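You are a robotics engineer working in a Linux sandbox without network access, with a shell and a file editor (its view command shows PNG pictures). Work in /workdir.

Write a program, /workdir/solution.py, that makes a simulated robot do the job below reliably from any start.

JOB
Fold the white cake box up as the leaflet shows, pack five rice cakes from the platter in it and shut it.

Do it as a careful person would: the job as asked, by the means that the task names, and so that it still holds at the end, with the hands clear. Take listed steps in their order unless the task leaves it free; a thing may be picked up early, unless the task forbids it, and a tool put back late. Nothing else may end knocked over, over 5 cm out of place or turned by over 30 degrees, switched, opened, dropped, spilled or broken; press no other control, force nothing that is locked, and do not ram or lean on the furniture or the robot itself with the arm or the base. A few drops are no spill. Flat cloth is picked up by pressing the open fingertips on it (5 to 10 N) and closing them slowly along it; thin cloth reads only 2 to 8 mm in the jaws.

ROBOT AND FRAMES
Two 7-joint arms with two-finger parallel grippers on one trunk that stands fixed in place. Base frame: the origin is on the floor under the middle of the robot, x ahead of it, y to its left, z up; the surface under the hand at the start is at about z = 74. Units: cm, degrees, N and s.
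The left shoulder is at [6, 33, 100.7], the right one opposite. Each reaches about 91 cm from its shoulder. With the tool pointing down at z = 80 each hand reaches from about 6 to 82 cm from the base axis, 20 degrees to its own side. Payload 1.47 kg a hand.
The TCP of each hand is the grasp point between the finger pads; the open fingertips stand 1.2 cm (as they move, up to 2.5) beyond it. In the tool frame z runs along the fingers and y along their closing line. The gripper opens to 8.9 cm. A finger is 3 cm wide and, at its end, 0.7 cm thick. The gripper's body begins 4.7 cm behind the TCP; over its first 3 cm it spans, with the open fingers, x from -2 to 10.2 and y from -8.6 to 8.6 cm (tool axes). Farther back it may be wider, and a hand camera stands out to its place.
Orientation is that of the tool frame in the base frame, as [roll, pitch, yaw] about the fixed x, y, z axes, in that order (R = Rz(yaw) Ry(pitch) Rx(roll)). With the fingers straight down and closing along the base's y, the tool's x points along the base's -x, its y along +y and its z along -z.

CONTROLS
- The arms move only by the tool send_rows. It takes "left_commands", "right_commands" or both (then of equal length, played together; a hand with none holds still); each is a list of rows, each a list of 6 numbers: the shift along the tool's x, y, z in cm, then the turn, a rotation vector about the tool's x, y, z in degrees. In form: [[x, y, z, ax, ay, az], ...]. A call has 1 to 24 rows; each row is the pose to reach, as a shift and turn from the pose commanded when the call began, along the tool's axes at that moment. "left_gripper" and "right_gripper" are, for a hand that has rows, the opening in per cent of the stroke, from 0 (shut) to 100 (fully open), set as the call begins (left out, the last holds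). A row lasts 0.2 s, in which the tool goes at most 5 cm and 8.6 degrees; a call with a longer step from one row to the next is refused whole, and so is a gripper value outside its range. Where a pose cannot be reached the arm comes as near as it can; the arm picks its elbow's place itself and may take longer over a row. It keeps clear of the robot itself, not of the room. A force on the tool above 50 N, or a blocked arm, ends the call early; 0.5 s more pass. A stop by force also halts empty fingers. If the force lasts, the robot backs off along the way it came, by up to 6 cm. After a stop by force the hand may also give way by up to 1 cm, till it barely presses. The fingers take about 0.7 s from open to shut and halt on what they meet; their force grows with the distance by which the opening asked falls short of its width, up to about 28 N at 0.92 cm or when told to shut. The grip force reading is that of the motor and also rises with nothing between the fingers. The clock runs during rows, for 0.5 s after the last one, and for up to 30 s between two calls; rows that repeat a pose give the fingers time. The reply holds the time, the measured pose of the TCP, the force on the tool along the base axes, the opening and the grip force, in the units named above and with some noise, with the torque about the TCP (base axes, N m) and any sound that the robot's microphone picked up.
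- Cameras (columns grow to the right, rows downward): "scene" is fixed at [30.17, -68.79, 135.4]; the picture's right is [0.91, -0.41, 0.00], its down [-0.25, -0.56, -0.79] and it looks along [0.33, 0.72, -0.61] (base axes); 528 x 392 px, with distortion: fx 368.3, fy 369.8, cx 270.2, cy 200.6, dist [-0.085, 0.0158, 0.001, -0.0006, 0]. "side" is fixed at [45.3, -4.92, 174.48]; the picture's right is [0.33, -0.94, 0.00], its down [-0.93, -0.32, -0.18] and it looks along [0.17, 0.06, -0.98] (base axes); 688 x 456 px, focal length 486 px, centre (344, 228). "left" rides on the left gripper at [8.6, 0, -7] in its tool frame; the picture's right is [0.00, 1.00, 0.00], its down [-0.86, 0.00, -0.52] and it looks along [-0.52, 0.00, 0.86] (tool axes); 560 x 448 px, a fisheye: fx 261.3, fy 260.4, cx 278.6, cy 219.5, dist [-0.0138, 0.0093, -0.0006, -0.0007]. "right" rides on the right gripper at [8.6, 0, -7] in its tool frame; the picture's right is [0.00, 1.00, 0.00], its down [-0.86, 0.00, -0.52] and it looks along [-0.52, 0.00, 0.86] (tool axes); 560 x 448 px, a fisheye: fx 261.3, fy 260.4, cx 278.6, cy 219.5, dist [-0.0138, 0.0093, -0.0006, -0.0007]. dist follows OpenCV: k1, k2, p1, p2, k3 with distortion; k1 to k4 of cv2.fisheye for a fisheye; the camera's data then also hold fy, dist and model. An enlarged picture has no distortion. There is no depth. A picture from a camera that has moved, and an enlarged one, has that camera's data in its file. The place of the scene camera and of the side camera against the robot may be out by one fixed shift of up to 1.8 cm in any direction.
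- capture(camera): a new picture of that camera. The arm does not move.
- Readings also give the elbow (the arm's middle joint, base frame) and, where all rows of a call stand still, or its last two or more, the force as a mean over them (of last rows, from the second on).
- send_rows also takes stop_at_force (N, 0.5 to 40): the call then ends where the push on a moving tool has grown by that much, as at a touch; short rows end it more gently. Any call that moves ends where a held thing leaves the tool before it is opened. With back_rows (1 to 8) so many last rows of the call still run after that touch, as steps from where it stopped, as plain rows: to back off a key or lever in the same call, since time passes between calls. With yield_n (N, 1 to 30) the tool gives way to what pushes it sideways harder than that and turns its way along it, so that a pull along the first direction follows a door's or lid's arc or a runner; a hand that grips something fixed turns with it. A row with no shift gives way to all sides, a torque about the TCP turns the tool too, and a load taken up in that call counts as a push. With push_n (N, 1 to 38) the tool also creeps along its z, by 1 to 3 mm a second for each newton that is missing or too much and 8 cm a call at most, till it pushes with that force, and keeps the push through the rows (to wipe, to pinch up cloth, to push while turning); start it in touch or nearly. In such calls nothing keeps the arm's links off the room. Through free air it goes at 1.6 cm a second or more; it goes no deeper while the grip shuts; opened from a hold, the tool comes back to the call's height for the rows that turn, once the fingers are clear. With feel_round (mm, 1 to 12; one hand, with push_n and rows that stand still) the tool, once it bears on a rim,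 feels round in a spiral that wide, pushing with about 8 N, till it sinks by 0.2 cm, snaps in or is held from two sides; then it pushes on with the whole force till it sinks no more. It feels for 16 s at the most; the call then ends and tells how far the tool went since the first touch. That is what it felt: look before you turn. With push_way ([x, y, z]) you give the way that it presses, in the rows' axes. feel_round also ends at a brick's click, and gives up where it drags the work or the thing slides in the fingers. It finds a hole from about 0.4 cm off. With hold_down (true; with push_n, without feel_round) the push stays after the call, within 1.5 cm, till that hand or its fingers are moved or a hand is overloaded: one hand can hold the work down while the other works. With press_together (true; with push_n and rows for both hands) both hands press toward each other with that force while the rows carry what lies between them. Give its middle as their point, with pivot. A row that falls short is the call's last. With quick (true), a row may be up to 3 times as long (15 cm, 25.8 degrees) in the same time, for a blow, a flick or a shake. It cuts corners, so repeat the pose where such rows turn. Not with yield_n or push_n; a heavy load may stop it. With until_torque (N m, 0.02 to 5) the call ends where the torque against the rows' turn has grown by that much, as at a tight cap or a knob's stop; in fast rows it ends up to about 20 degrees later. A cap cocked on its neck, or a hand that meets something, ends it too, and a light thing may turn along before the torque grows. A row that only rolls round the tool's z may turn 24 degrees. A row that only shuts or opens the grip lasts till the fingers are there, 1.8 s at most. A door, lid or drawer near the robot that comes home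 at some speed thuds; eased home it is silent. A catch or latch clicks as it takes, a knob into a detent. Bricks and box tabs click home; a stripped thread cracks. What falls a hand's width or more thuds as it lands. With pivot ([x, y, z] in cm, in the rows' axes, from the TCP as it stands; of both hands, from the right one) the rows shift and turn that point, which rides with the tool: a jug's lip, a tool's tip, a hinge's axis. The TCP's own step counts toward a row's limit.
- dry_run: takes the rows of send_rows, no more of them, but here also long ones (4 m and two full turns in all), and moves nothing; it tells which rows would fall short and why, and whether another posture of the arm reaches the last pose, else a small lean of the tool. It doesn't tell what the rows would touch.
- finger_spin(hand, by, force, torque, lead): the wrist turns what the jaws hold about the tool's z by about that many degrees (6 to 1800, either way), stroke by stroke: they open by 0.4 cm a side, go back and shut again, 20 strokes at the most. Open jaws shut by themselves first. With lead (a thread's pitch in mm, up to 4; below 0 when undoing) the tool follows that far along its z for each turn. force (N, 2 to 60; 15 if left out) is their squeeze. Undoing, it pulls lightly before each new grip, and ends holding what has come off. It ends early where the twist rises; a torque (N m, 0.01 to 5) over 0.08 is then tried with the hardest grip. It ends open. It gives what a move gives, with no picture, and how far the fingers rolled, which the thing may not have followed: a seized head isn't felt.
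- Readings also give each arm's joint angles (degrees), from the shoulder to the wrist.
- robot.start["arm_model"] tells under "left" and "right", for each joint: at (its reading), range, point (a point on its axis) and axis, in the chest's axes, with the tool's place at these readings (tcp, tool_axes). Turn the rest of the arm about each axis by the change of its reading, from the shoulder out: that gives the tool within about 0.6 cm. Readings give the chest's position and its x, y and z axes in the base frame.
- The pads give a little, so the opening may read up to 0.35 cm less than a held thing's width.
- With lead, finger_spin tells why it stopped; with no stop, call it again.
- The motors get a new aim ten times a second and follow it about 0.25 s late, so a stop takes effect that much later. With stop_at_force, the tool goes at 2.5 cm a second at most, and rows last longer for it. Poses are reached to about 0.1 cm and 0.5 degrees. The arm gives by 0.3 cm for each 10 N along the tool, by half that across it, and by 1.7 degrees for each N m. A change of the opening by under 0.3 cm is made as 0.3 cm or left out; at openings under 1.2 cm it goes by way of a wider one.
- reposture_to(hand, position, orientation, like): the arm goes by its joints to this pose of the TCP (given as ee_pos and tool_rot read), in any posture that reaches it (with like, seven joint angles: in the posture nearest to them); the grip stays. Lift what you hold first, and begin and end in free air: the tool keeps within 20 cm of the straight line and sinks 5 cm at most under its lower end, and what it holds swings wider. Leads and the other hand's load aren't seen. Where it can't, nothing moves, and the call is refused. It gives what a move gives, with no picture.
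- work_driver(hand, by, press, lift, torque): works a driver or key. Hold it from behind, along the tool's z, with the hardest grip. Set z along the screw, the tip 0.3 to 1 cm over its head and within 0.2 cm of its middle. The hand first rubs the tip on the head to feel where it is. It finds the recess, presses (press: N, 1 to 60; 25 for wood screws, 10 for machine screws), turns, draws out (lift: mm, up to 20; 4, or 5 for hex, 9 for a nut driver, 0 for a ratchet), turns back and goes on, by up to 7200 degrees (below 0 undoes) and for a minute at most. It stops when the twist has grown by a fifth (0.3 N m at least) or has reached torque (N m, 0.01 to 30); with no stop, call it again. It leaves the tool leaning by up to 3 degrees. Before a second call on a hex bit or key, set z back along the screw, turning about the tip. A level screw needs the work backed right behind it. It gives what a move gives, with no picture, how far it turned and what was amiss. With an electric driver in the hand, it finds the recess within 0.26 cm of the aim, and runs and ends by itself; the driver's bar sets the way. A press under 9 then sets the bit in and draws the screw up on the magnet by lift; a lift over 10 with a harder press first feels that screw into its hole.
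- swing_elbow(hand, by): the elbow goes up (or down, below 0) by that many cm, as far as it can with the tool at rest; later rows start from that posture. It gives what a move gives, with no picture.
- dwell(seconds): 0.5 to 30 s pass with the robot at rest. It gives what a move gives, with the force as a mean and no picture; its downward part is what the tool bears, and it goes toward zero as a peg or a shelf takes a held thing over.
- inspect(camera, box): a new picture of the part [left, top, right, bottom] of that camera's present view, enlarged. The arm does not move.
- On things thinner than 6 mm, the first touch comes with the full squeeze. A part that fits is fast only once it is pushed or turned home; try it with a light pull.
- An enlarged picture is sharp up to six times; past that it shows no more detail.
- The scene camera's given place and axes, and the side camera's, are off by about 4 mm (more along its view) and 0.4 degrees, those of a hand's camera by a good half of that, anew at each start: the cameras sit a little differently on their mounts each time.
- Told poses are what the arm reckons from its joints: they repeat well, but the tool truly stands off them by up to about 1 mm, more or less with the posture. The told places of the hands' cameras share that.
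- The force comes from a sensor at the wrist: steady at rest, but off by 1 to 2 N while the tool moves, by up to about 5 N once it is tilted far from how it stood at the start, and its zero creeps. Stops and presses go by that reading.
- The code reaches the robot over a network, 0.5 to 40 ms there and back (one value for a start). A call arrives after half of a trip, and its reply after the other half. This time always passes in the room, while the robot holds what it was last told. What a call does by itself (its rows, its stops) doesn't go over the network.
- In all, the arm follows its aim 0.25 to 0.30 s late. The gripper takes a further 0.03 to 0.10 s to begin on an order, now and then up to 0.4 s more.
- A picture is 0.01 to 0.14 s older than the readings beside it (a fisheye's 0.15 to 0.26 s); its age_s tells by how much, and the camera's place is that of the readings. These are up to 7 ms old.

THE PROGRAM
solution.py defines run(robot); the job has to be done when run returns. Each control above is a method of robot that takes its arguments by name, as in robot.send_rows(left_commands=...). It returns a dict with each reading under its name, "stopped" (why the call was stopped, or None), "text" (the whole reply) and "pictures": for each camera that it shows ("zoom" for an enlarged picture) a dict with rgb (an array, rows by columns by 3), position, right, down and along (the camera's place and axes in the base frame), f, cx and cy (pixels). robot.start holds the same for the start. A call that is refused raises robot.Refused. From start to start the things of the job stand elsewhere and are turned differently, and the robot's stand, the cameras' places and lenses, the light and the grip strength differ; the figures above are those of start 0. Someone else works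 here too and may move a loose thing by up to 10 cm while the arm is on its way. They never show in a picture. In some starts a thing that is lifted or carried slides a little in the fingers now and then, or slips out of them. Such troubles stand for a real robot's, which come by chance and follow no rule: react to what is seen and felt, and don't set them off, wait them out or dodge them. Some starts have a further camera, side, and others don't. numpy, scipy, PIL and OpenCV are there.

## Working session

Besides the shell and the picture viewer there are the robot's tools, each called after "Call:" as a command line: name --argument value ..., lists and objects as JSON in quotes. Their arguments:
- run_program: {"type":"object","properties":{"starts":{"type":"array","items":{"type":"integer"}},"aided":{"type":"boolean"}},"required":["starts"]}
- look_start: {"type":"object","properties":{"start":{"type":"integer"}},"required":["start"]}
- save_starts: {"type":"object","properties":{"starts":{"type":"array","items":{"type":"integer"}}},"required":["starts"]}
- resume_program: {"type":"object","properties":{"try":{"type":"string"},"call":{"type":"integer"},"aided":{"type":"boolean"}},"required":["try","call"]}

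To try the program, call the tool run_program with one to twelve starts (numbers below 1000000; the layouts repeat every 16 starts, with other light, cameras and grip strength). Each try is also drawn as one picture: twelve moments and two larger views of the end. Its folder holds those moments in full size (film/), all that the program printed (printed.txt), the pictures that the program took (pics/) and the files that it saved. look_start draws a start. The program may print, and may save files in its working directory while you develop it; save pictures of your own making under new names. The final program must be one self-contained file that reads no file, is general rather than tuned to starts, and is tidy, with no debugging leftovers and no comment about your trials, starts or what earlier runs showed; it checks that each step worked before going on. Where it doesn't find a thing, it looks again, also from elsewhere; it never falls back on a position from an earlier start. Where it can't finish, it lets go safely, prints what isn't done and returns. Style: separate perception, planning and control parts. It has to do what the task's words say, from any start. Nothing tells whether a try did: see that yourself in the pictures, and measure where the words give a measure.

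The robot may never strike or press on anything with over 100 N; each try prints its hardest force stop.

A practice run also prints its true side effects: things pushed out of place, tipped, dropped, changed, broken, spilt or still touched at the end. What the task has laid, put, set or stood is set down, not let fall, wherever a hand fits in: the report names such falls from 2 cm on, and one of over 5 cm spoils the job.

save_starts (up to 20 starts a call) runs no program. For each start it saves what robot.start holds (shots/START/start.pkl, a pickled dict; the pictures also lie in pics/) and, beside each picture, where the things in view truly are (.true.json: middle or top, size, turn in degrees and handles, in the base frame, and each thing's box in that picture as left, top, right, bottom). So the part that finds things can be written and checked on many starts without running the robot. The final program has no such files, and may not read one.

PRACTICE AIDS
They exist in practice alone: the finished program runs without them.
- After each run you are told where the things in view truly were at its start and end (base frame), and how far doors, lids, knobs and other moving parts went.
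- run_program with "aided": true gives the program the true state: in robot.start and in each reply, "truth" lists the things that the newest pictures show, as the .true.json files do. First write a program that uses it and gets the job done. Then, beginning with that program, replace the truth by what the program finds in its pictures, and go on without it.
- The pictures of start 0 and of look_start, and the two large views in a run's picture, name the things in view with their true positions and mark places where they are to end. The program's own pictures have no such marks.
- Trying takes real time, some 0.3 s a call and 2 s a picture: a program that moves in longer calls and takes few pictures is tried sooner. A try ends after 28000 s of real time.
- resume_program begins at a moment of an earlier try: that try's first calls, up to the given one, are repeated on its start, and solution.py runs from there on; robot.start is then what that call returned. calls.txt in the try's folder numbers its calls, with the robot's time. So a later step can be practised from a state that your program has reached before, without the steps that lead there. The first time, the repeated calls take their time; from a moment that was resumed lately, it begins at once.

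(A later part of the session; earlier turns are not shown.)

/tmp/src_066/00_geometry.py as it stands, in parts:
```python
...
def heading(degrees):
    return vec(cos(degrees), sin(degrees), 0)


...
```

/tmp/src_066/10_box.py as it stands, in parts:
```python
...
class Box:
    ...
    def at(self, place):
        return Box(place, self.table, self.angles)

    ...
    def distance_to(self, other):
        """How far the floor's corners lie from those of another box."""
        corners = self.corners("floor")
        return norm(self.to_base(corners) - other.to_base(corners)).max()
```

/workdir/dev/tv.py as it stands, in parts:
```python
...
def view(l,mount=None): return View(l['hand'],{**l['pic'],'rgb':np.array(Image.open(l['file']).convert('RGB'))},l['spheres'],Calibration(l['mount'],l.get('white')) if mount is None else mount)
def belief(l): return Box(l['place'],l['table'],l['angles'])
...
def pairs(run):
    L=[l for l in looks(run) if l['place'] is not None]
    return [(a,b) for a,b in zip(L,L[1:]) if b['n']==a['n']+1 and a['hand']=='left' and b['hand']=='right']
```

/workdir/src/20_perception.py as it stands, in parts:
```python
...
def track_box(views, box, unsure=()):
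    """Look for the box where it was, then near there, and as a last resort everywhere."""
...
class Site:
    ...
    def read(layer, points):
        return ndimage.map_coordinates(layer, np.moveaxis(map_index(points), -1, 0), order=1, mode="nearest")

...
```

```bash
cd /workdir; cat > dev/ti.py <<'E'
# track_box from beliefs that are off by up to 10 cm
exec(open('/workdir/dev/tv.py').read())
from multiprocessing import Pool
def one(run):
    cv2.setNumThreads(1); rng=np.random.default_rng(1); out=[]; n=0; P=pairs(run)
    for a,b in P[:int(len(P)*(0.55 if '114' in run else 1))][::2]:
        W=[view(l) for l in (a,b)]; B=belief(a); t=a['tbox']; T=B.at([*t['centre'][:2],t['yaw']])
        if T.distance_to(B)>1.5: continue
        d=heading(rng.uniform(0,360))*rng.uniform(2,10)+Z*rng.uniform(-20,20)*(rng.random()<.5); n+=1
        try: r=track_box(W,B.at(B.place+d),a['unsure']); e=r.distance_to(T); 
        except Setback: out.append(f"{a['n']}:unseen"); continue
        if e>1.2: out.append(f"{a['n']}:st{a['step']}:WRONG({e:.1f},moved {r.distance_to(B.at(B.place+d)):.1f})")
    return f"{run} {n} "+' '.join(out)
if __name__=='__main__':
    with Pool(2) as p:
        for o in p.imap(one,sys.argv[1:]): print(o,flush=True)
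E
time OMP_NUM_THREADS=1 python3 dev/ti.py 069_start100 069_start129 069_start136 069_start114 069_start22 069_start124
```

```text
069_start100 28 484:unseen
069_start129 30 
069_start136 30 168:unseen
069_start114 20 155:unseen
069_start22 33 156:unseen 583:unseen 595:unseen
069_start124 27 474:unseen 501:unseen
real	2m45.292s
user	4m51.920s
sys	0m1.605s
```

```bash
cd /workdir; ls pics | head -50; ls dev | tr '\n' ' '; grep -l -i "inspect" runs/00[0-5]*/solution.py | head
```

```text
leaf.png
m.png
sheet_right.png
sheet_scene.png
sheet_side.png
arm.py box.py build.py cam.py dbg.py e1.py e10.py e11.py e12.py e13.py e14.py e15.py e16.py e17.py e2.py e3.py e4.py e5.py e6.py e7.py e8.py e9.py ed.py grid.py lg.sh lib.py mk mont.py ops.py ops2.py rect.py show.py sum.sh t1.py t2.py t3.py t4.py t5.py t6.py t7.py t8.py t9.py tc.py td.py te.py tf.py tg.py th.py ti.py top.py truth.py tv.py x.py x1.py xa.py xb.py runs/002_start0/solution.py
runs/003_start0/solution.py
runs/004_start4/solution.py
runs/005_start2/solution.py
```

View /workdir/pics/leaf.png

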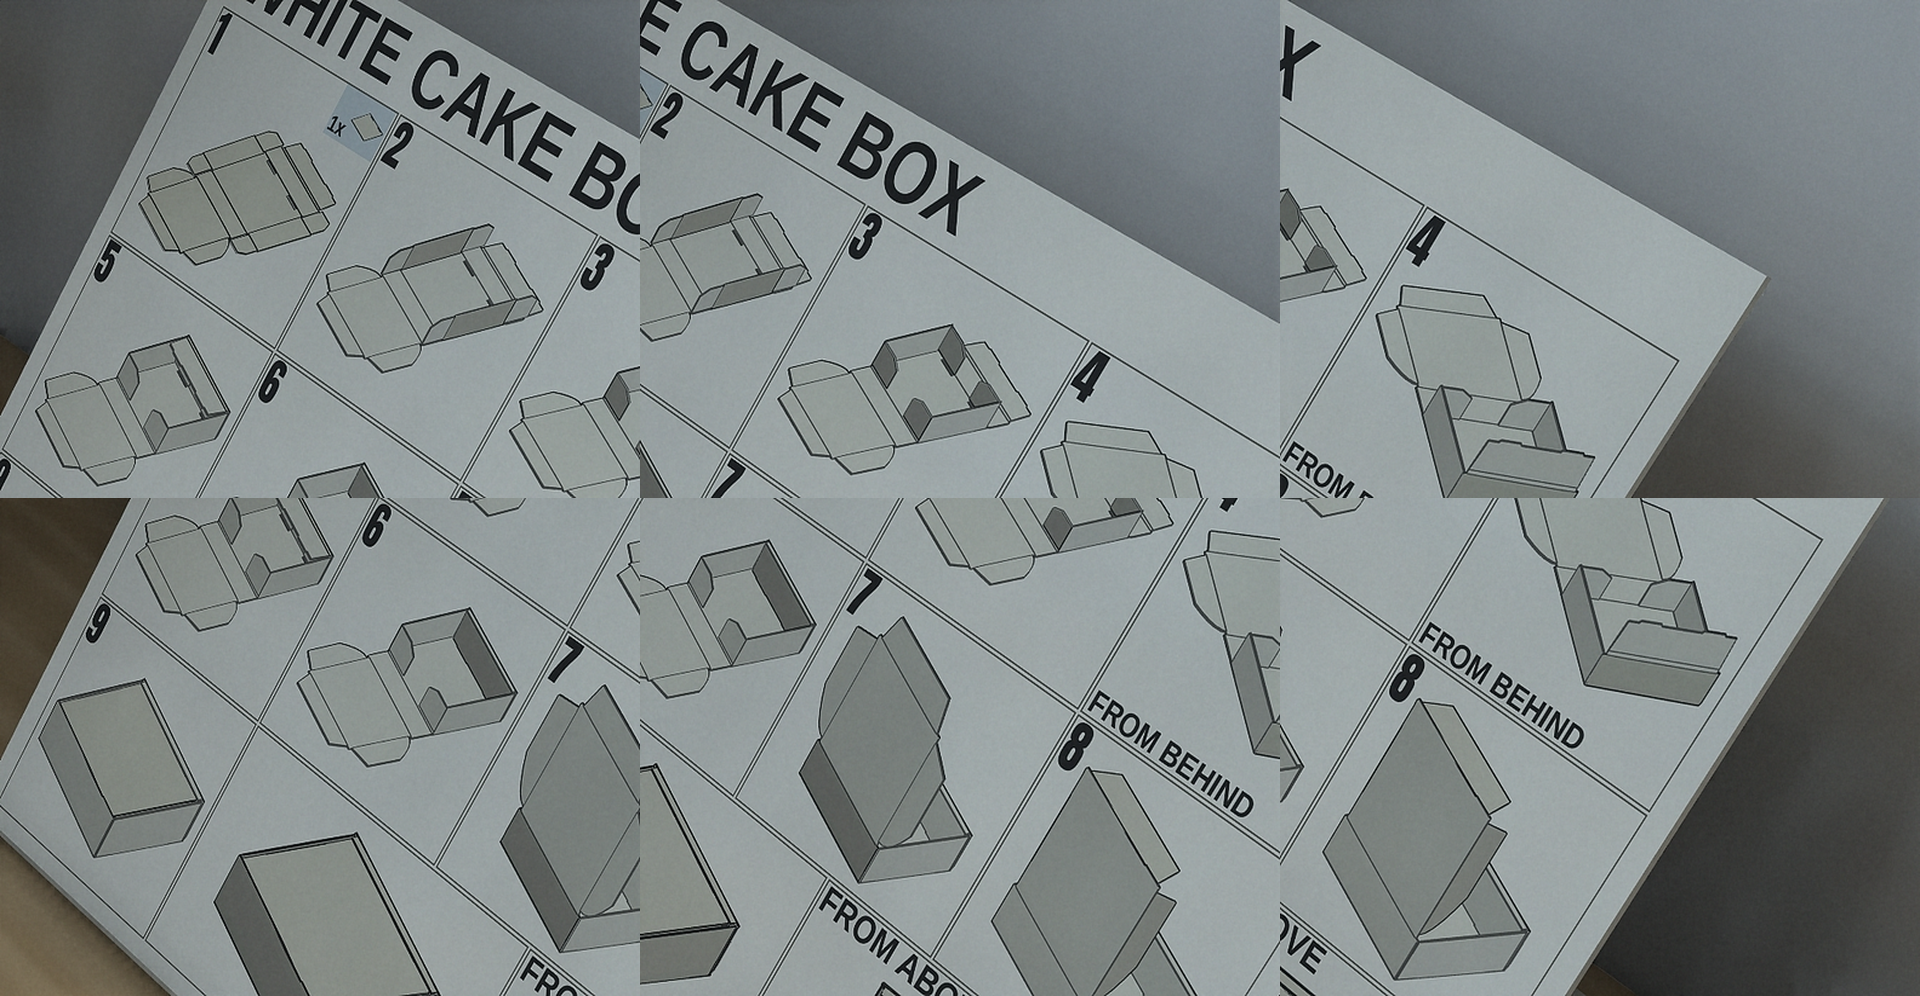

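```bash
cd /workdir && wc -l src/*.py && cat src/00_geometry.py src/10_box.py
```

```text
   88 src/00_geometry.py
  151 src/10_box.py
   92 src/15_arm.py
  494 src/20_perception.py
  468 src/30_planning.py
  139 src/40_arms.py
  512 src/50_job.py
 1944 total
"""Fold a one-piece cake box, pack five rice cakes from the platter in it and shut it.

The file has five parts: geometry, the models of the box and the arms, perception,
planning and control.  Lengths are in cm, angles in degrees and forces in N.
"""
import contextlib
import itertools
import re
from functools import cached_property, partial
from typing import NamedTuple

import cv2
import numpy as np
from scipy import ndimage, signal, stats
from scipy.optimize import least_squares
from scipy.spatial.distance import cdist
from scipy.spatial.transform import Rotation

# ======================================================================================
# Geometry
# ======================================================================================

X, Y, Z = np.eye(3)


class Setback(Exception):
    """A move or a step did not go as planned."""


def vec(*values):
    return np.array(values, float)


def norm(v):
    return np.linalg.norm(v, axis=-1)


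def unit(v):
    return v / norm(v)[..., None]


def cos(degrees):
    return np.cos(np.radians(degrees))


def sin(degrees):
    return np.sin(np.radians(degrees))


def bearing(v):
    return np.degrees(np.arctan2(v[1], v[0]))


def heading(degrees):
    return vec(cos(degrees), sin(degrees), 0)


def wrap(degrees):
    return (degrees + 180) % 360 - 180


def rotation(vector):
    """The matrix of a rotation vector given in degrees."""
    return cv2.Rodrigues(np.radians(vector).astype(float))[0]


def rotation_vector(matrix):
    return Rotation.from_matrix(matrix).as_rotvec(degrees=True)


def along_polygon(corners, step):
    """Points at most `step` apart round a closed polygon."""
    sides = zip(corners, np.roll(corners, -1, 0))
    return np.vstack([np.linspace(a, b, int(norm(b - a) / step) + 1, endpoint=False) for a, b in sides])


class Pose(NamedTuple):
    p: np.ndarray
    R: np.ndarray

    def shifted(self, by):
        return Pose(self.p + by, self.R)

    def turned(self, about, vector):
        turn = rotation(vector)
        return Pose(about + turn @ (self.p - about), turn @ self.R)


# ======================================================================================
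# Model of the box
#
# Box frame: origin on the table under the middle of the floor, x to the box's right,
# y towards the lid, z up.  Panel outlines are given for the flat blank.
# ======================================================================================

CARD = 0.3                # thickness of the card
SIDE_X = 8.65             # creases of the side walls
END_Y = 8.15              # creases of the front and the back wall
WALL = 4.82               # height of the walls, from crease to crease
WALL_TOP = 0.66           # strip between the front wall and the inner wall
INNER = 4.67              # height of the inner wall
WING_X = 8.25             # creases of the lid's wings
LID = 15.28               # length of the lid
TUCK = 3.9                # width of the wings and of the flap
EAR_Y = 7.85              # creases of the ears
EAR = {-1: 5.95, 1: 5.45}  # length of the front (-1) and the back (1) ears
RIM_Z = WALL + CARD       # top of the finished tray
FRONT_Y = -END_Y + WALL_TOP / 2   # middle of the finished, double front wall
FLAP_Y = END_Y + WALL + LID

CAKES = 5
CAKE_WIDTH = 4.4
CAKE_HEIGHT = 2.2
PLATTER_RADIUS = 11.5
PLATTER_HEIGHT = 1.0
CAKE_PLACES = [(-4.3, 3.7), (4.3, 3.7), (-4.3, -2.7), (4.3, -2.7), (0.0, 0.5)]


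class Panel(NamedTuple):
    parent: str           # the panel that it hangs on
    hinge: np.ndarray     # a point of its crease
    out: np.ndarray       # direction from the crease into the panel
    outline: np.ndarray


def build_panels():
    def panel(parent, hinge, out, outline):
        return Panel(parent, vec(*hinge, CARD / 2), out, np.array(outline, float))

    def mirrored(half):
        return half + [(-x, y) for x, y in reversed(half)]

    top, inner, edge = -END_Y - WALL, -END_Y - WALL - WALL_TOP, -END_Y - WALL - WALL_TOP - INNER
    back = END_Y + WALL
    panels = {
        "floor": panel(None, (0, 0), X, mirrored([(SIDE_X, -END_Y), (SIDE_X, END_Y)])),
        "front": panel("floor", (0, -END_Y), -Y, mirrored([(8.8, -END_Y), (8.8, top)])),
        "top": panel("front", (0, top), -Y, mirrored([(8.4, top), (8.4, inner)])),
        "inner": panel("top", (0, inner), -Y, mirrored([(8.35, inner), (8.1, edge)])),
        "back": panel("floor", (0, END_Y), Y, mirrored([(SIDE_X, END_Y), (SIDE_X, back)])),
        "lid": panel("back", (0, back), Y, mirrored([(WING_X, back), (WING_X, FLAP_Y)])),
        "flap": panel("lid", (0, FLAP_Y), Y, mirrored([(7.7, FLAP_Y), (6.55, FLAP_Y + TUCK)])),
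    }
    wing = [(8.25, 13.55), (9.0, 13.75), (9.8, 14.3), (10.6, 15.15), (11.4, 16.4),
            (12.15, 17.95), (12.15, 26.1), (8.25, 27.5)]
    tab = [(3.0, edge), (3.2, edge - 0.35), (6.3, edge - 0.35), (6.5, edge)]
    for s in (1, -1):
        panels["tab", s] = panel("inner", (s * 4.75, edge), -Y, np.multiply(tab, (s, 1)))
        side = [(SIDE_X, -EAR_Y), (13.45, -EAR_Y), (13.45, EAR_Y), (SIDE_X, EAR_Y)]
        panels["side", s] = panel("floor", (s * SIDE_X, 0), s * X, np.multiply(side, (s, 1)))
        panels["wing", s] = panel("lid", (s * WING_X, 22), s * X, np.multiply(wing, (s, 1)))
        for end in (1, -1):
            tip = EAR_Y + EAR[end]
            ear = [(8.95, EAR_Y), (8.95, tip), (12.2, tip), (13.25, tip - 2), (13.25, EAR_Y)]
            panels["ear", s, end] = panel(("side", s), (0, end * EAR_Y), end * Y, np.multiply(ear, (s, end)))
    return panels


PANELS = build_panels()
LOCKED_FRONT = {"front": 89.5, "top": 82, "inner": 98}
SHUT_LID = {"back": 89, "lid": 91}


def fold_states(crease):
    """The states near which a crease, with those that bend along with it, may be found."""
    if crease == "front":
        curled = [{"front": a, "top": 1.5 * a, "inner": 3} for a in range(3, 50, 6)]
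        return curled + [{"front": a, "top": a + 6, "inner": 35} for a in range(30, 76, 9)] + [LOCKED_FRONT]
    if crease == "back":
        return [{"back": a, "lid": b} for a in range(89, 0, -12) for b in range(91, 0, -11)]
    return [{crease: a} for a in range(4, 120, 8)]


def lineage(name):
    """A panel and all that it hangs on, up to the floor."""
    return [name] + lineage(PANELS[name].parent) if name else []


class Box:
    """Where the box lies and how far each of its creases is folded."""

    def __init__(self, place, table, angles=()):
        self.place = np.array(place, float)      # x, y and yaw in the base frame
        self.table = table
        self.angles = {**dict.fromkeys(PANELS, 0.0), **dict(angles)}

    def at(self, place):
        return Box(place, self.table, self.angles)

    def folded(self, angles):
        return Box(self.place, self.table, {**self.angles, **angles})

    @property
    def axes(self):
        return rotation(Z * self.place[2])

    @property
    def origin(self):
        return vec(*self.place[:2], self.table)

    def to_base(self, points):
        return self.origin + points @ self.axes.T

    def to_box(self, points):
        return (points - self.origin) @ self.axes

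    def pose(self, pose):
        return Pose(self.to_base(pose.p), self.axes @ pose.R)

    @cached_property
    def frames(self):
        """For each panel, the pose that takes it from the flat blank to where it stands in the box frame."""
        frames = {None: Pose(np.zeros(3), np.eye(3))}
        for name, panel in PANELS.items():
            own = frames[None].turned(panel.hinge, np.cross(panel.out, Z) * self.angles[name])
            p, R = frames[panel.parent]
            frames[name] = Pose(p + R @ own.p, R @ own.R)
        return frames

    def corners(self, name):
        """A panel's outline in the box frame."""
        outline, (p, R) = PANELS[name].outline, self.frames[name]
        return p + np.column_stack([outline, np.full(len(outline), CARD / 2)]) @ R.T

    def edge_points(self, step=1.0):
        """Points along the edges of all panels, in the box frame."""
        return np.vstack([along_polygon(self.corners(name), step) for name in PANELS])

    def holds(self, point, clearance=0.0):
        """Whether a point lies over the floor, that far from the walls."""
        x, y, _ = self.to_box(point)
        return abs(x) < SIDE_X - clearance and -END_Y + clearance + WALL_TOP < y < END_Y

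    def distance_to(self, other):
        """How far the floor's corners lie from those of another box."""
        corners = self.corners("floor")
        return norm(self.to_base(corners) - other.to_base(corners)).max()
```

```bash
cd /workdir && cat src/50_job.py
```

```text
# ======================================================================================
# Control of the job
# ======================================================================================

CREASE_TIME = 9           # seconds for which a crease is held bent, so that it sets
CAKE_SQUASH = 0.6         # enough to carry a cake, and far from denting it
WALL_CLEARANCE = 3.1      # a packed cake's middle keeps this far from where wings and flap go in
TRIES = 8


class Bench:
    """What is known of the box and the table, and the looks and moves that all steps share."""

    def __init__(self, robot):
        self.arms = Arms(robot)
        self.cameras = dict.fromkeys(HANDS, Calibration())
        self.box = self.planner = None
        self.views = []       # the latest ones
        self.poor_views = []  # places of the hands from which the box couldn't be made out
        self.unsure = set()   # creases that were worked on and aren't measured yet

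    # ---- looking

    def view(self, hand):
        picture = self.arms.call("capture", camera=hand)["pictures"][hand]
        return View(hand, picture, self.arms.spheres(), self.cameras[hand])

    def survey(self):
        """Find the flat blank and the platter, and calibrate the cameras on the blank."""
        views = []
        for poses in (OVERLOOK, LOOKOUT):
            for hand in reversed(HANDS):
                self.arms.travel(hand, Planner.crossing(hand, self.arms.aim[hand], poses[hand], self.arms.roll(hand)))
            views += [self.view(hand) for hand in HANDS]
        rough = search_box(views, Box((50, -10, 0), NOMINAL_TABLE), range(0, 360, 3), 50)
        box, cameras = calibrate(views, settle_box(views, rough, ()).box)
        if not fit_box(views, box).good:
            raise Setback("the blank isn't seen alike from all sides")
        self.planner = Planner(Site(views, box))
        self.box, self.cameras = box, cameras

    def locate(self):
        """Find the box and the platter anew; gives how far they have moved."""
        self.views = [self.view(hand) for hand in HANDS]
        before, self.box = self.box, track_box(self.views, self.box, self.unsure)
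        return max(self.box.distance_to(before), self.planner.site.track_platter(self.views, self.box) / 2)

    def confirm(self):
        """Make sure that nothing has moved.  Where the box shows badly twice, the view is at fault."""
        eyes = np.array([self.arms.pose(hand).p for hand in HANDS])
        try:
            moved = self.locate()
        except Setback:
            if any(norm(eyes - poor).max() < 1.5 for poor in self.poor_views):
                return
            self.poor_views.append(eyes)
            raise
        if moved > 1.5:
            raise Setback("something has moved")

    def look_at(self, point, hands=HANDS):
        hand, pose = self.planner.viewpoint(self.box, point, hands)
        self.go_to({hand: pose, OTHER[hand]: LOOKOUT[OTHER[hand]]})
        return hand

    def inspect(self):
        """Locate the box and measure the creases that were worked on, from elsewhere if need be."""
        moves = [partial(self.go_to, OVERLOOK), partial(self.look_at, self.box.origin), partial(self.go_to, LOOKOUT)]
        if "back" not in self.unsure:     # the lid shows well only from afar
            moves.insert(0, lambda: None)
        for move, least_lead in zip(moves, (7, 4, 0)):
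            move()
            try:
                self.locate()
            except Setback:
                continue
            for crease in list(self.unsure):
                box, lead = likeliest_fold(self.views, self.box, fold_states(crease))
                if lead > least_lead:
                    self.box = box
                    self.unsure.remove(crease)
            if not self.unsure:
                return
        raise Setback("the state of the box isn't seen")

    # ---- moving

    def go_to(self, goals, openings=None):
        """Bring hands through free air to poses in the base frame; one that carries a cake stays."""
        arms, openings = self.arms, openings or {}
        widths = {hand: max(arms.opening(hand), openings.get(hand, 0)) for hand in HANDS}
        goals = {hand: goal for hand, goal in goals.items()
                 if hand != arms.carrier and (hand in openings or arms.misses(hand, goal))}
        if goals:
            rolls = {hand: arms.roll(hand) for hand in HANDS}
            for hand, poses in self.planner.routes(self.box, arms.aim, rolls, widths, goals):
                arms.travel(hand, poses, openings.get(hand))

    def approach(self, starts, openings):
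        """Hover over poses in the box frame, any other hand out of the way, and look again."""
        self.go_to({**LOOKOUT, **{hand: self.box.pose(hover(pose)) for hand, pose in starts.items()}}, openings)
        self.confirm()

    def follow(self, hand, poses, step, opening=None, **options):
        """Move a hand through poses in the box frame."""
        openings = {} if opening is None else {hand: opening}
        return self.arms.move({hand: [self.box.pose(pose) for pose in poses]}, step, openings=openings, **options)

    def feel(self, hand, poses, limit=12, step=0.5):
        """The same, slowly, on a way that should be free."""
        if not self.follow(hand, poses, step, stop_at_force=limit):
            raise Setback("a finger met something on its way")

    def descend(self, hand, pose):
        self.follow(hand, [hover(pose)], 3)
        self.feel(hand, [pose])

    def assemble(self, team):
        helper = OTHER[team.hand]
        self.approach({team.hand: team.task.start, helper: team.hold}, {team.hand: team.task.opening, helper: 0})

    def hold_down(self, team, force):
        self.descend(OTHER[team.hand], team.hold)
        self.arms.press(OTHER[team.hand], force)

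    def engage(self, team, force):
        """Hold the box down with one hand and bring the other to the start of its task."""
        self.assemble(team)
        self.hold_down(team, force)
        self.confirm()
        self.descend(team.hand, team.task.start)

    def expect(self, crease, angles):
        """Note that a crease is being worked on, and how it should come to stand."""
        self.unsure.add(crease)
        self.box = self.box.folded(angles)

    def disengage(self, hand):
        """Take the working hand away, then the one that holds the box, and see what came of it."""
        self.arms.withdraw(hand)
        if self.arms.holder:
            self.arms.withdraw(self.arms.holder)
        self.inspect()

    def release(self):
        """Let go of the box wherever the hands are, and draw them back from it, the holding one last."""
        arms = self.arms
        low = [hand for hand in sorted(HANDS, key=lambda hand: hand == arms.holder)
               if hand != arms.carrier and arms.pose(hand).p[2] < self.box.table + 10]
        for hand in low:
            if hand != arms.holder and arms.opening(hand) < 3:
                arms.grip(hand, 3)
        for hand in low * 2:
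            if arms.pose(hand).p[2] < self.box.table + 10:
                with contextlib.suppress(Setback):
                    arms.withdraw(hand, 8)

    def bring_to(self, wanted, panel="floor"):
        """Slide the box, by a wall that stands, to where the next step, on the given panel, is in reach."""
        for _ in range(TRIES):
            goal = self.box.at(self.planner.work_place(self.box, wanted, panel))
            gain = self.planner.footing(self.box, panel) - self.planner.footing(goal, panel)
            if self.box.distance_to(goal) < 3.5 and gain < 1.2:
                return
            walls = [name for name in (("side", 1), ("side", -1), "front") if self.box.angles[name] > 70]
            pinches = [Pinch(name, flip) for name in walls for flip in (1, -1)]
            hand, pinch, places = self.planner.slide(self.box, goal.place, pinches)
            self.approach({hand: pinch.start}, {hand: pinch.opening})
            self.descend(hand, pinch.start)
            self.follow(hand, [pinch.grip] * 3, 1, opening=0)
            if self.arms.opening(hand) < CARD / 2:
                raise Setback("the wall isn't between the fingers")
            self.arms.move({hand: [self.box.at(place).pose(pinch.grip) for place in places]}, 1.5, 4)
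            self.box = self.box.at(places[-1])
            self.arms.grip(hand, pinch.opening)
            self.disengage(hand)
        raise Setback("the box doesn't stay where it is put")


class Job(Bench):
    """The steps of the job.  Each goes on from the state that the box is found in."""

    def __init__(self, robot):
        super().__init__(robot)
        self.packed = []      # the cakes that were last seen to lie well in the box, in its frame

    def stands(self, crease, least):
        return crease not in self.unsure and self.box.angles[crease] >= least

    # ---- folding

    def lift_edge(self, hand, fold, push, top):
        """Seat a fingertip on the table, press its pad against a panel's edge and lift the edge.

        Gives whether the edge is still on the pad."""
        free, out = self.arms.force(hand), self.box.axes @ fold.out
        for height in np.arange(-0.1, -0.65, -0.1):
            self.follow(hand, [fold.pad(fold.width + 0.7, height)], 0.3)
            if (self.arms.force(hand) - free)[2] > 2:
                break
        overtravel, lack = 1.2, 0
        for _ in range(3):
            overtravel += min(0.8, lack / 10)
            self.follow(hand, [fold.pad(fold.width - overtravel, height)], 0.4)
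            lack = push - (self.arms.force(hand) - free) @ out
            if lack < 2:
                break
        give = (self.arms.pose(hand).p - self.arms.aim[hand].p) @ out + (self.arms.opening(hand) - fold.WIDE) / 2
        self.follow(hand, fold.lifting(overtravel, top), 0.45)
        if lack < push / 2:
            self.box = self.box.at(self.box.place + 0.75 * (give - overtravel) * out)
        return (self.arms.force(hand) - free) @ out > 1.5

    def fold_by_edge(self, team, peak, rest):
        hand, fold = team.hand, team.task
        flat = self.box.angles[fold.name] < 14
        self.engage(team, 29)
        self.unsure.add(fold.name)
        if flat:              # bent a little and let go, the panel stays ajar, and the finger gets under it
            self.lift_edge(hand, fold, 15, 44)
            self.follow(hand, fold.releasing(), 0.8)
        self.follow(hand, fold.raising(), 0.45)
        self.expect(fold.name, {fold.name: rest})
        self.follow(hand, [fold.bending(angle) for angle in np.linspace(80, peak, 10)], 0.5, fold.NARROW)
        self.arms.wait(CREASE_TIME)
        self.follow(hand, [fold.bending(angle) for angle in np.linspace(peak, rest - 20, 6)], 1)
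        self.disengage(hand)

    def edge_team(self, name, width, spot):
        return self.planner.choose_team(self.box, [EdgeFold(name, width, flip) for flip in (1, -1)], spot)

    def sides_up(self):
        return [side for side in (1, -1) if self.stands(("side", side), 76)]

    def fold_side(self):
        sides = [side for side in (1, -1) if side not in self.sides_up()]
        if len(sides) == 1:
            self.bring_to(FOLDING_PLACE, ("side", sides[0]))
        teams = [self.edge_team(("side", side), WALL, (-5 * side, 0)) for side in sides]
        team = max(teams, key=lambda team: team.margin - self.planner.footing(self.box, team.task.name))
        self.fold_by_edge(team, 152, 84)

    def fold_ear(self, side, end):
        self.bring_to(FOLDING_PLACE)
        team = self.planner.choose_team(self.box, [EarFold(side, end, flip) for flip in (1, -1)], (0, -5.5 * end))
        hand, fold, name = team.hand, team.task, ("ear", side, end)
        self.engage(team, 20)
        self.expect(name, {name: 87})
        self.follow(hand, fold.sweeping(), 0.9)
        self.follow(hand, [fold.pressed(fold.pressing)] * 2, 0.9, fold.pressing)
        self.arms.wait(CREASE_TIME)
        self.disengage(hand)

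    def roll_front(self):
        self.bring_to(FOLDING_PLACE)
        team = self.planner.choose_team(self.box, [RollOver(flip) for flip in (1, -1)], (0, 5.5))
        hand, roll = team.hand, team.task
        self.engage(team, 30)
        self.unsure.add("front")
        if self.box.angles["front"] < 14:
            self.lift_edge(hand, roll, 11, 7)
            self.follow(hand, [roll.pad(roll.width + 0.8, 1.3), roll.start], 0.6)
            if not self.lift_edge(hand, roll, 11, 24):
                raise Setback("the edge slipped off the finger")
            self.follow(hand, roll.curling(), 0.6)
            self.arms.wait(6)
            self.follow(hand, roll.letting_go(), 1.2)
        self.follow(hand, roll.straddling()[:1], 2, roll.STRADDLE)
        self.follow(hand, roll.straddling(), 0.7)
        for pose, opening in roll.rolling():
            self.follow(hand, [pose], 0.4, opening, turn=3)
        self.lock_front(hand, roll)
        self.disengage(hand)

    def lock_front(self, hand, roll):
        """Pinch the double wall shut, ever lower, then press its tabs into their slots."""
        for height in (1.0, 0.45, 0.45, 0.45):
            self.follow(hand, [roll.pinch(height, 3)] * 2, 0.4, 3)
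            self.follow(hand, [roll.pinch(height, 1)] * 4, 0.5, 0)
            width = self.arms.opening(hand)
            self.arms.grip(hand, 3)
            if abs(width - WALL_TOP - CARD) < 0.25:
                break
        else:
            raise Setback("the inner wall doesn't go down")
        self.expect("front", {**LOCKED_FRONT, ("side", 1): 89, ("side", -1): 89})
        self.follow(hand, [roll.on_rim(0, 1)], 1.5)
        for across in (0, 4.7, -4.7):
            self.follow(hand, [roll.on_rim(across, 1)] * 3, 1.5, 0)
            self.follow(hand, [roll.on_rim(across, -0.25)] * 2 + [roll.on_rim(across, 1)], 0.4)
            if self.arms.clicks >= 2:
                break

    def fold_wing(self, side):
        self.bring_to(CLOSING_PLACE, ("wing", side))
        self.fold_by_edge(self.edge_team(("wing", side), TUCK, (-4.5 * side, 22)), 165, 93)

    def fold_flap(self):
        self.bring_to(CLOSING_PLACE, "flap")
        self.fold_by_edge(self.edge_team("flap", TUCK, (0, 16.5)), 116, 64)

    def lid_team(self, tasks):
        self.bring_to(CLOSING_PLACE)
        return self.planner.choose_team(self.box.folded({"back": 89, "lid": 0}), tasks, (0, -1))

    def lift_lid(self):
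        team = self.lid_team([FlapLift(flip, self.box.angles["back"], self.box.angles["lid"]) for flip in (1, -1)])
        hand, lift = team.hand, team.task
        self.assemble(team)
        self.descend(hand, lift.start)
        self.follow(hand, [lift.gripping()] * 3, 0.5, 0)
        if self.arms.opening(hand) < CARD / 2:
            raise Setback("the flap isn't between the fingers")
        self.hold_down(team, 20)
        self.expect("back", {"back": 16})
        self.follow(hand, lift.lifting(), 0.6)
        self.arms.wait(6)
        self.follow(hand, lift.easing(), 1.2)
        self.arms.grip(hand, 3)
        self.disengage(hand)

    def raise_lid(self):
        team = self.lid_team([LidPush(1), LidPush(-1)])
        hand, push = team.hand, team.task
        self.engage(team, 20)
        self.expect("back", {"back": 36})
        self.follow(hand, push.standing_up(), 1.5)
        self.arms.wait(CREASE_TIME)
        self.follow(hand, push.standing_up()[:1:-1], 1.5)
        self.disengage(hand)

    def shut_lid(self):
        self.bring_to(CLOSING_PLACE)
        hand, push, tuck = self.planner.choose_pair(self.box, [LidFork(1), LidFork(-1)], [FlapTuck(1), FlapTuck(-1)])
        arms, helper = self.arms, OTHER[hand]
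        self.engage(Team(hand, push, tuck.start, 0), 15)
        self.expect("back", {"back": 89, "lid": 91 - tuck.SLOPE})
        self.follow(hand, push.standing_up(), 1.5)
        self.follow(hand, [push.lowering(92)], 1, push.FORK)
        self.feel(hand, [push.lowering(slope) for slope in (80, 70, 60, 50, 42, 34, tuck.SLOPE)], 15)
        arms.withdraw(helper)
        self.follow(helper, tuck.above_flap()[:1] * 2, 2)
        self.confirm()
        self.follow(helper, tuck.above_flap(), 2)
        self.follow(helper, [tuck.tucking(tuck.SLOPE, droop) for droop in range(0, 101, 20)], 0.5)
        slopes, poses = zip(*tuck.guiding())
        if not arms.move({hand: [self.box.pose(push.lowering(slope)) for slope in slopes],
                          helper: [self.box.pose(pose) for pose in poses]}, stop_at_force=15):
            raise Setback("the lid is caught")
        arms.withdraw(helper, 10)
        self.expect("back", {**SHUT_LID, "flap": 90, ("wing", 1): 90, ("wing", -1): 90})
        self.feel(hand, [push.lowering(slope) for slope in (6, 3, 0, -1)], 20, 0.4)
        arms.wait(CREASE_TIME)
        arms.withdraw(hand, 18)
        self.inspect()

    def is_shut(self):
        hidden = not any(self.box.holds(cake) for cake in self.cakes_in(self.views))
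        return hidden and self.stands("back", 80) and self.stands("lid", 175 - self.box.angles["back"])

    # ---- packing

    def cakes_in(self, views):
        """All cakes that some views show."""
        cakes = []
        for view in views:
            cakes += [cake for cake in find_cakes(view, self.box, self.planner.site)
                      if all(norm(cake - other) > 0.7 * CAKE_WIDTH for other in cakes)]
        return cakes

    def count_packed(self):
        self.look_at(self.box.origin, ["left"])
        self.inspect()
        cakes = self.cakes_in(self.views[:1])
        self.packed = [self.box.to_box(cake) for cake in cakes if self.box.holds(cake, WALL_CLEARANCE)]

    def find_loose_cake(self):
        """A cake that isn't packed, on the platter or wherever it has got to, and the cakes round it."""
        site = self.planner.site
        for look in (lambda: [self.look_at(site.platter)], lambda: self.go_to(OVERLOOK) or HANDS,
                     lambda: [self.look_at(self.box.origin)], lambda: self.go_to(LOOKOUT) or HANDS):
            views = [self.view(hand) for hand in look()]
            site.track_platter(views, self.box)
            cakes = self.cakes_in(views)
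            loose = [cake for cake in cakes if not self.box.holds(cake, WALL_CLEARANCE)]
            if loose:
                cake = min(loose, key=lambda cake: cake[0])
                return cake, [other for other in cakes if other is not cake]
        raise Setback("no cake is seen")

    def take_cake(self):
        arms = self.arms
        cake, others = self.find_loose_cake()
        hand, grip = self.planner.choose_grip(self.box, cake, others)
        self.go_to({hand: hover(grip), OTHER[hand]: LOOKOUT[OTHER[hand]]}, {hand: 6.5})
        for back in (HOVER, 2.8):
            arms.move({hand: [hover(grip, back)] * 2}, 2)
            seen = min(self.cakes_in([self.view(hand)]), key=lambda seen: norm(seen - cake), default=None)
            if seen is None or norm(seen - cake) > 1.5:
                raise Setback("the cake has moved")
            grip, cake = grip.shifted(seen - cake), seen
        if not arms.move({hand: [hover(grip, 2.4), grip]}, 0.3, stop_at_force=3):
            raise Setback("a finger met something beside the cake")
        arms.grip_softly(hand, CAKE_WIDTH, CAKE_SQUASH)
        arms.carrier = hand

    def check_carried(self):
        arms = self.arms
        if arms.carrier and not cake_in_hand(self.view(arms.carrier), arms.pose(arms.carrier)):
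            arms.carrier = None
            raise Setback("the cake isn't between the fingers")

    def set_down(self, pose):
        """Lower the carried cake to a pose in the base frame, or until it stands, and let go."""
        arms, hand = self.arms, self.arms.carrier
        arms.move({hand: [pose.shifted(-0.1 * Z)]}, 0.4, stop_at_force=3)
        if arms.pose(hand).p[2] > pose.p[2] + 1.2:
            raise Setback("the cake met something on its way down")
        arms.carrier = None
        arms.grip(hand, 5.2)
        arms.withdraw(hand, 9)

    def pack_cake(self):
        arms = self.arms
        if not arms.carrier:
            self.take_cake()
        hand = arms.carrier
        place = self.planner.cake_place(self.box, [self.box.to_base(cake) for cake in self.packed])
        goal = self.planner.choose_release(self.box, hand, place, arms.roll(hand))
        way = self.planner.carrying(hand, self.box, arms.aim[hand], self.box.pose(goal), arms.roll(hand))
        arms.move({hand: way[:1] * 2}, 1)
        self.check_carried()
        arms.move({hand: way + way[-1:]}, 2.5)
        self.check_carried()
        self.confirm()
        self.set_down(self.box.pose(goal))
        self.count_packed()

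    # ---- after a setback, and at the end

    def recover(self):
        """Let go of the box and see anew how everything stands."""
        if self.box:
            self.release()
            if self.stands("back", 5):
                self.unsure.add("back")
            self.go_to(OVERLOOK)
            self.inspect()
            if self.stands("back", 25) and not self.stands("lid", 25) and not self.arms.carrier:
                self.count_packed()

    def stand_clear(self):
        """Put down what is held and take both hands away."""
        arms = self.arms
        if arms.carrier:
            pose = arms.aim[arms.carrier]
            arms.move({arms.carrier: [pose.shifted(Z * (self.box.table + 3 - pose.p[2]))]}, 0.4, stop_at_force=3)
            self.set_down(arms.aim[arms.carrier])
        if self.box:
            self.release()
            self.go_to(OVERLOOK)

    def hands_clear(self):
        return all(self.arms.pose(hand).p[2] > OVERLOOK[hand].p[2] - 5 for hand in HANDS)


class Step(NamedTuple):
    name: str
    action: object
    done: object


def plan_steps(job):
    def fold(name, action, crease, least):
        return Step(name, action, partial(job.stands, crease, least))

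    sides, ends = {1: "right", -1: "left"}, {-1: "front", 1: "back"}
    steps = [Step("find the blank and the platter", job.survey, lambda: job.box is not None)]
    steps += [Step(f"fold up side wall {n}", job.fold_side, lambda n=n: len(job.sides_up()) >= n) for n in (1, 2)]
    steps += [fold(f"fold in the {sides[s]} {ends[end]} ear", partial(job.fold_ear, s, end), ("ear", s, end), 70)
              for end in ends for s in sides]
    steps += [fold("roll the front wall over its ears", job.roll_front, "front", 85)]
    steps += [fold(f"fold in the {sides[s]} wing", partial(job.fold_wing, s), ("wing", s), 86) for s in sides]
    steps += [fold("fold in the flap", job.fold_flap, "flap", 50), fold("lift the lid", job.lift_lid, "back", 9),
              fold("raise the lid", job.raise_lid, "back", 27)]
    steps += [Step(f"pack cake {n}", job.pack_cake, lambda n=n: len(job.packed) >= n) for n in range(1, CAKES + 1)]
    return steps + [Step("shut the lid", job.shut_lid, job.is_shut)]


def attempt(job, step):
    """Try a step until it is seen to be done."""
    troubled = False
    for _ in range(TRIES):
        try:
            if troubled:
                job.recover()
            troubled = False
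            if not step.done():
                step.action()
            if step.done():
                return True
        except Setback as setback:
            print(f"{step.name}: {setback}")
            troubled = True
    return False


def run(robot):
    job = Job(robot)
    left = list(itertools.dropwhile(partial(attempt, job), plan_steps(job)))
    attempt(job, Step("take the hands away", job.stand_clear, job.hands_clear))
    print("Not done: " + "; ".join(step.name for step in left) if left else "The box is folded, packed and shut.")
```

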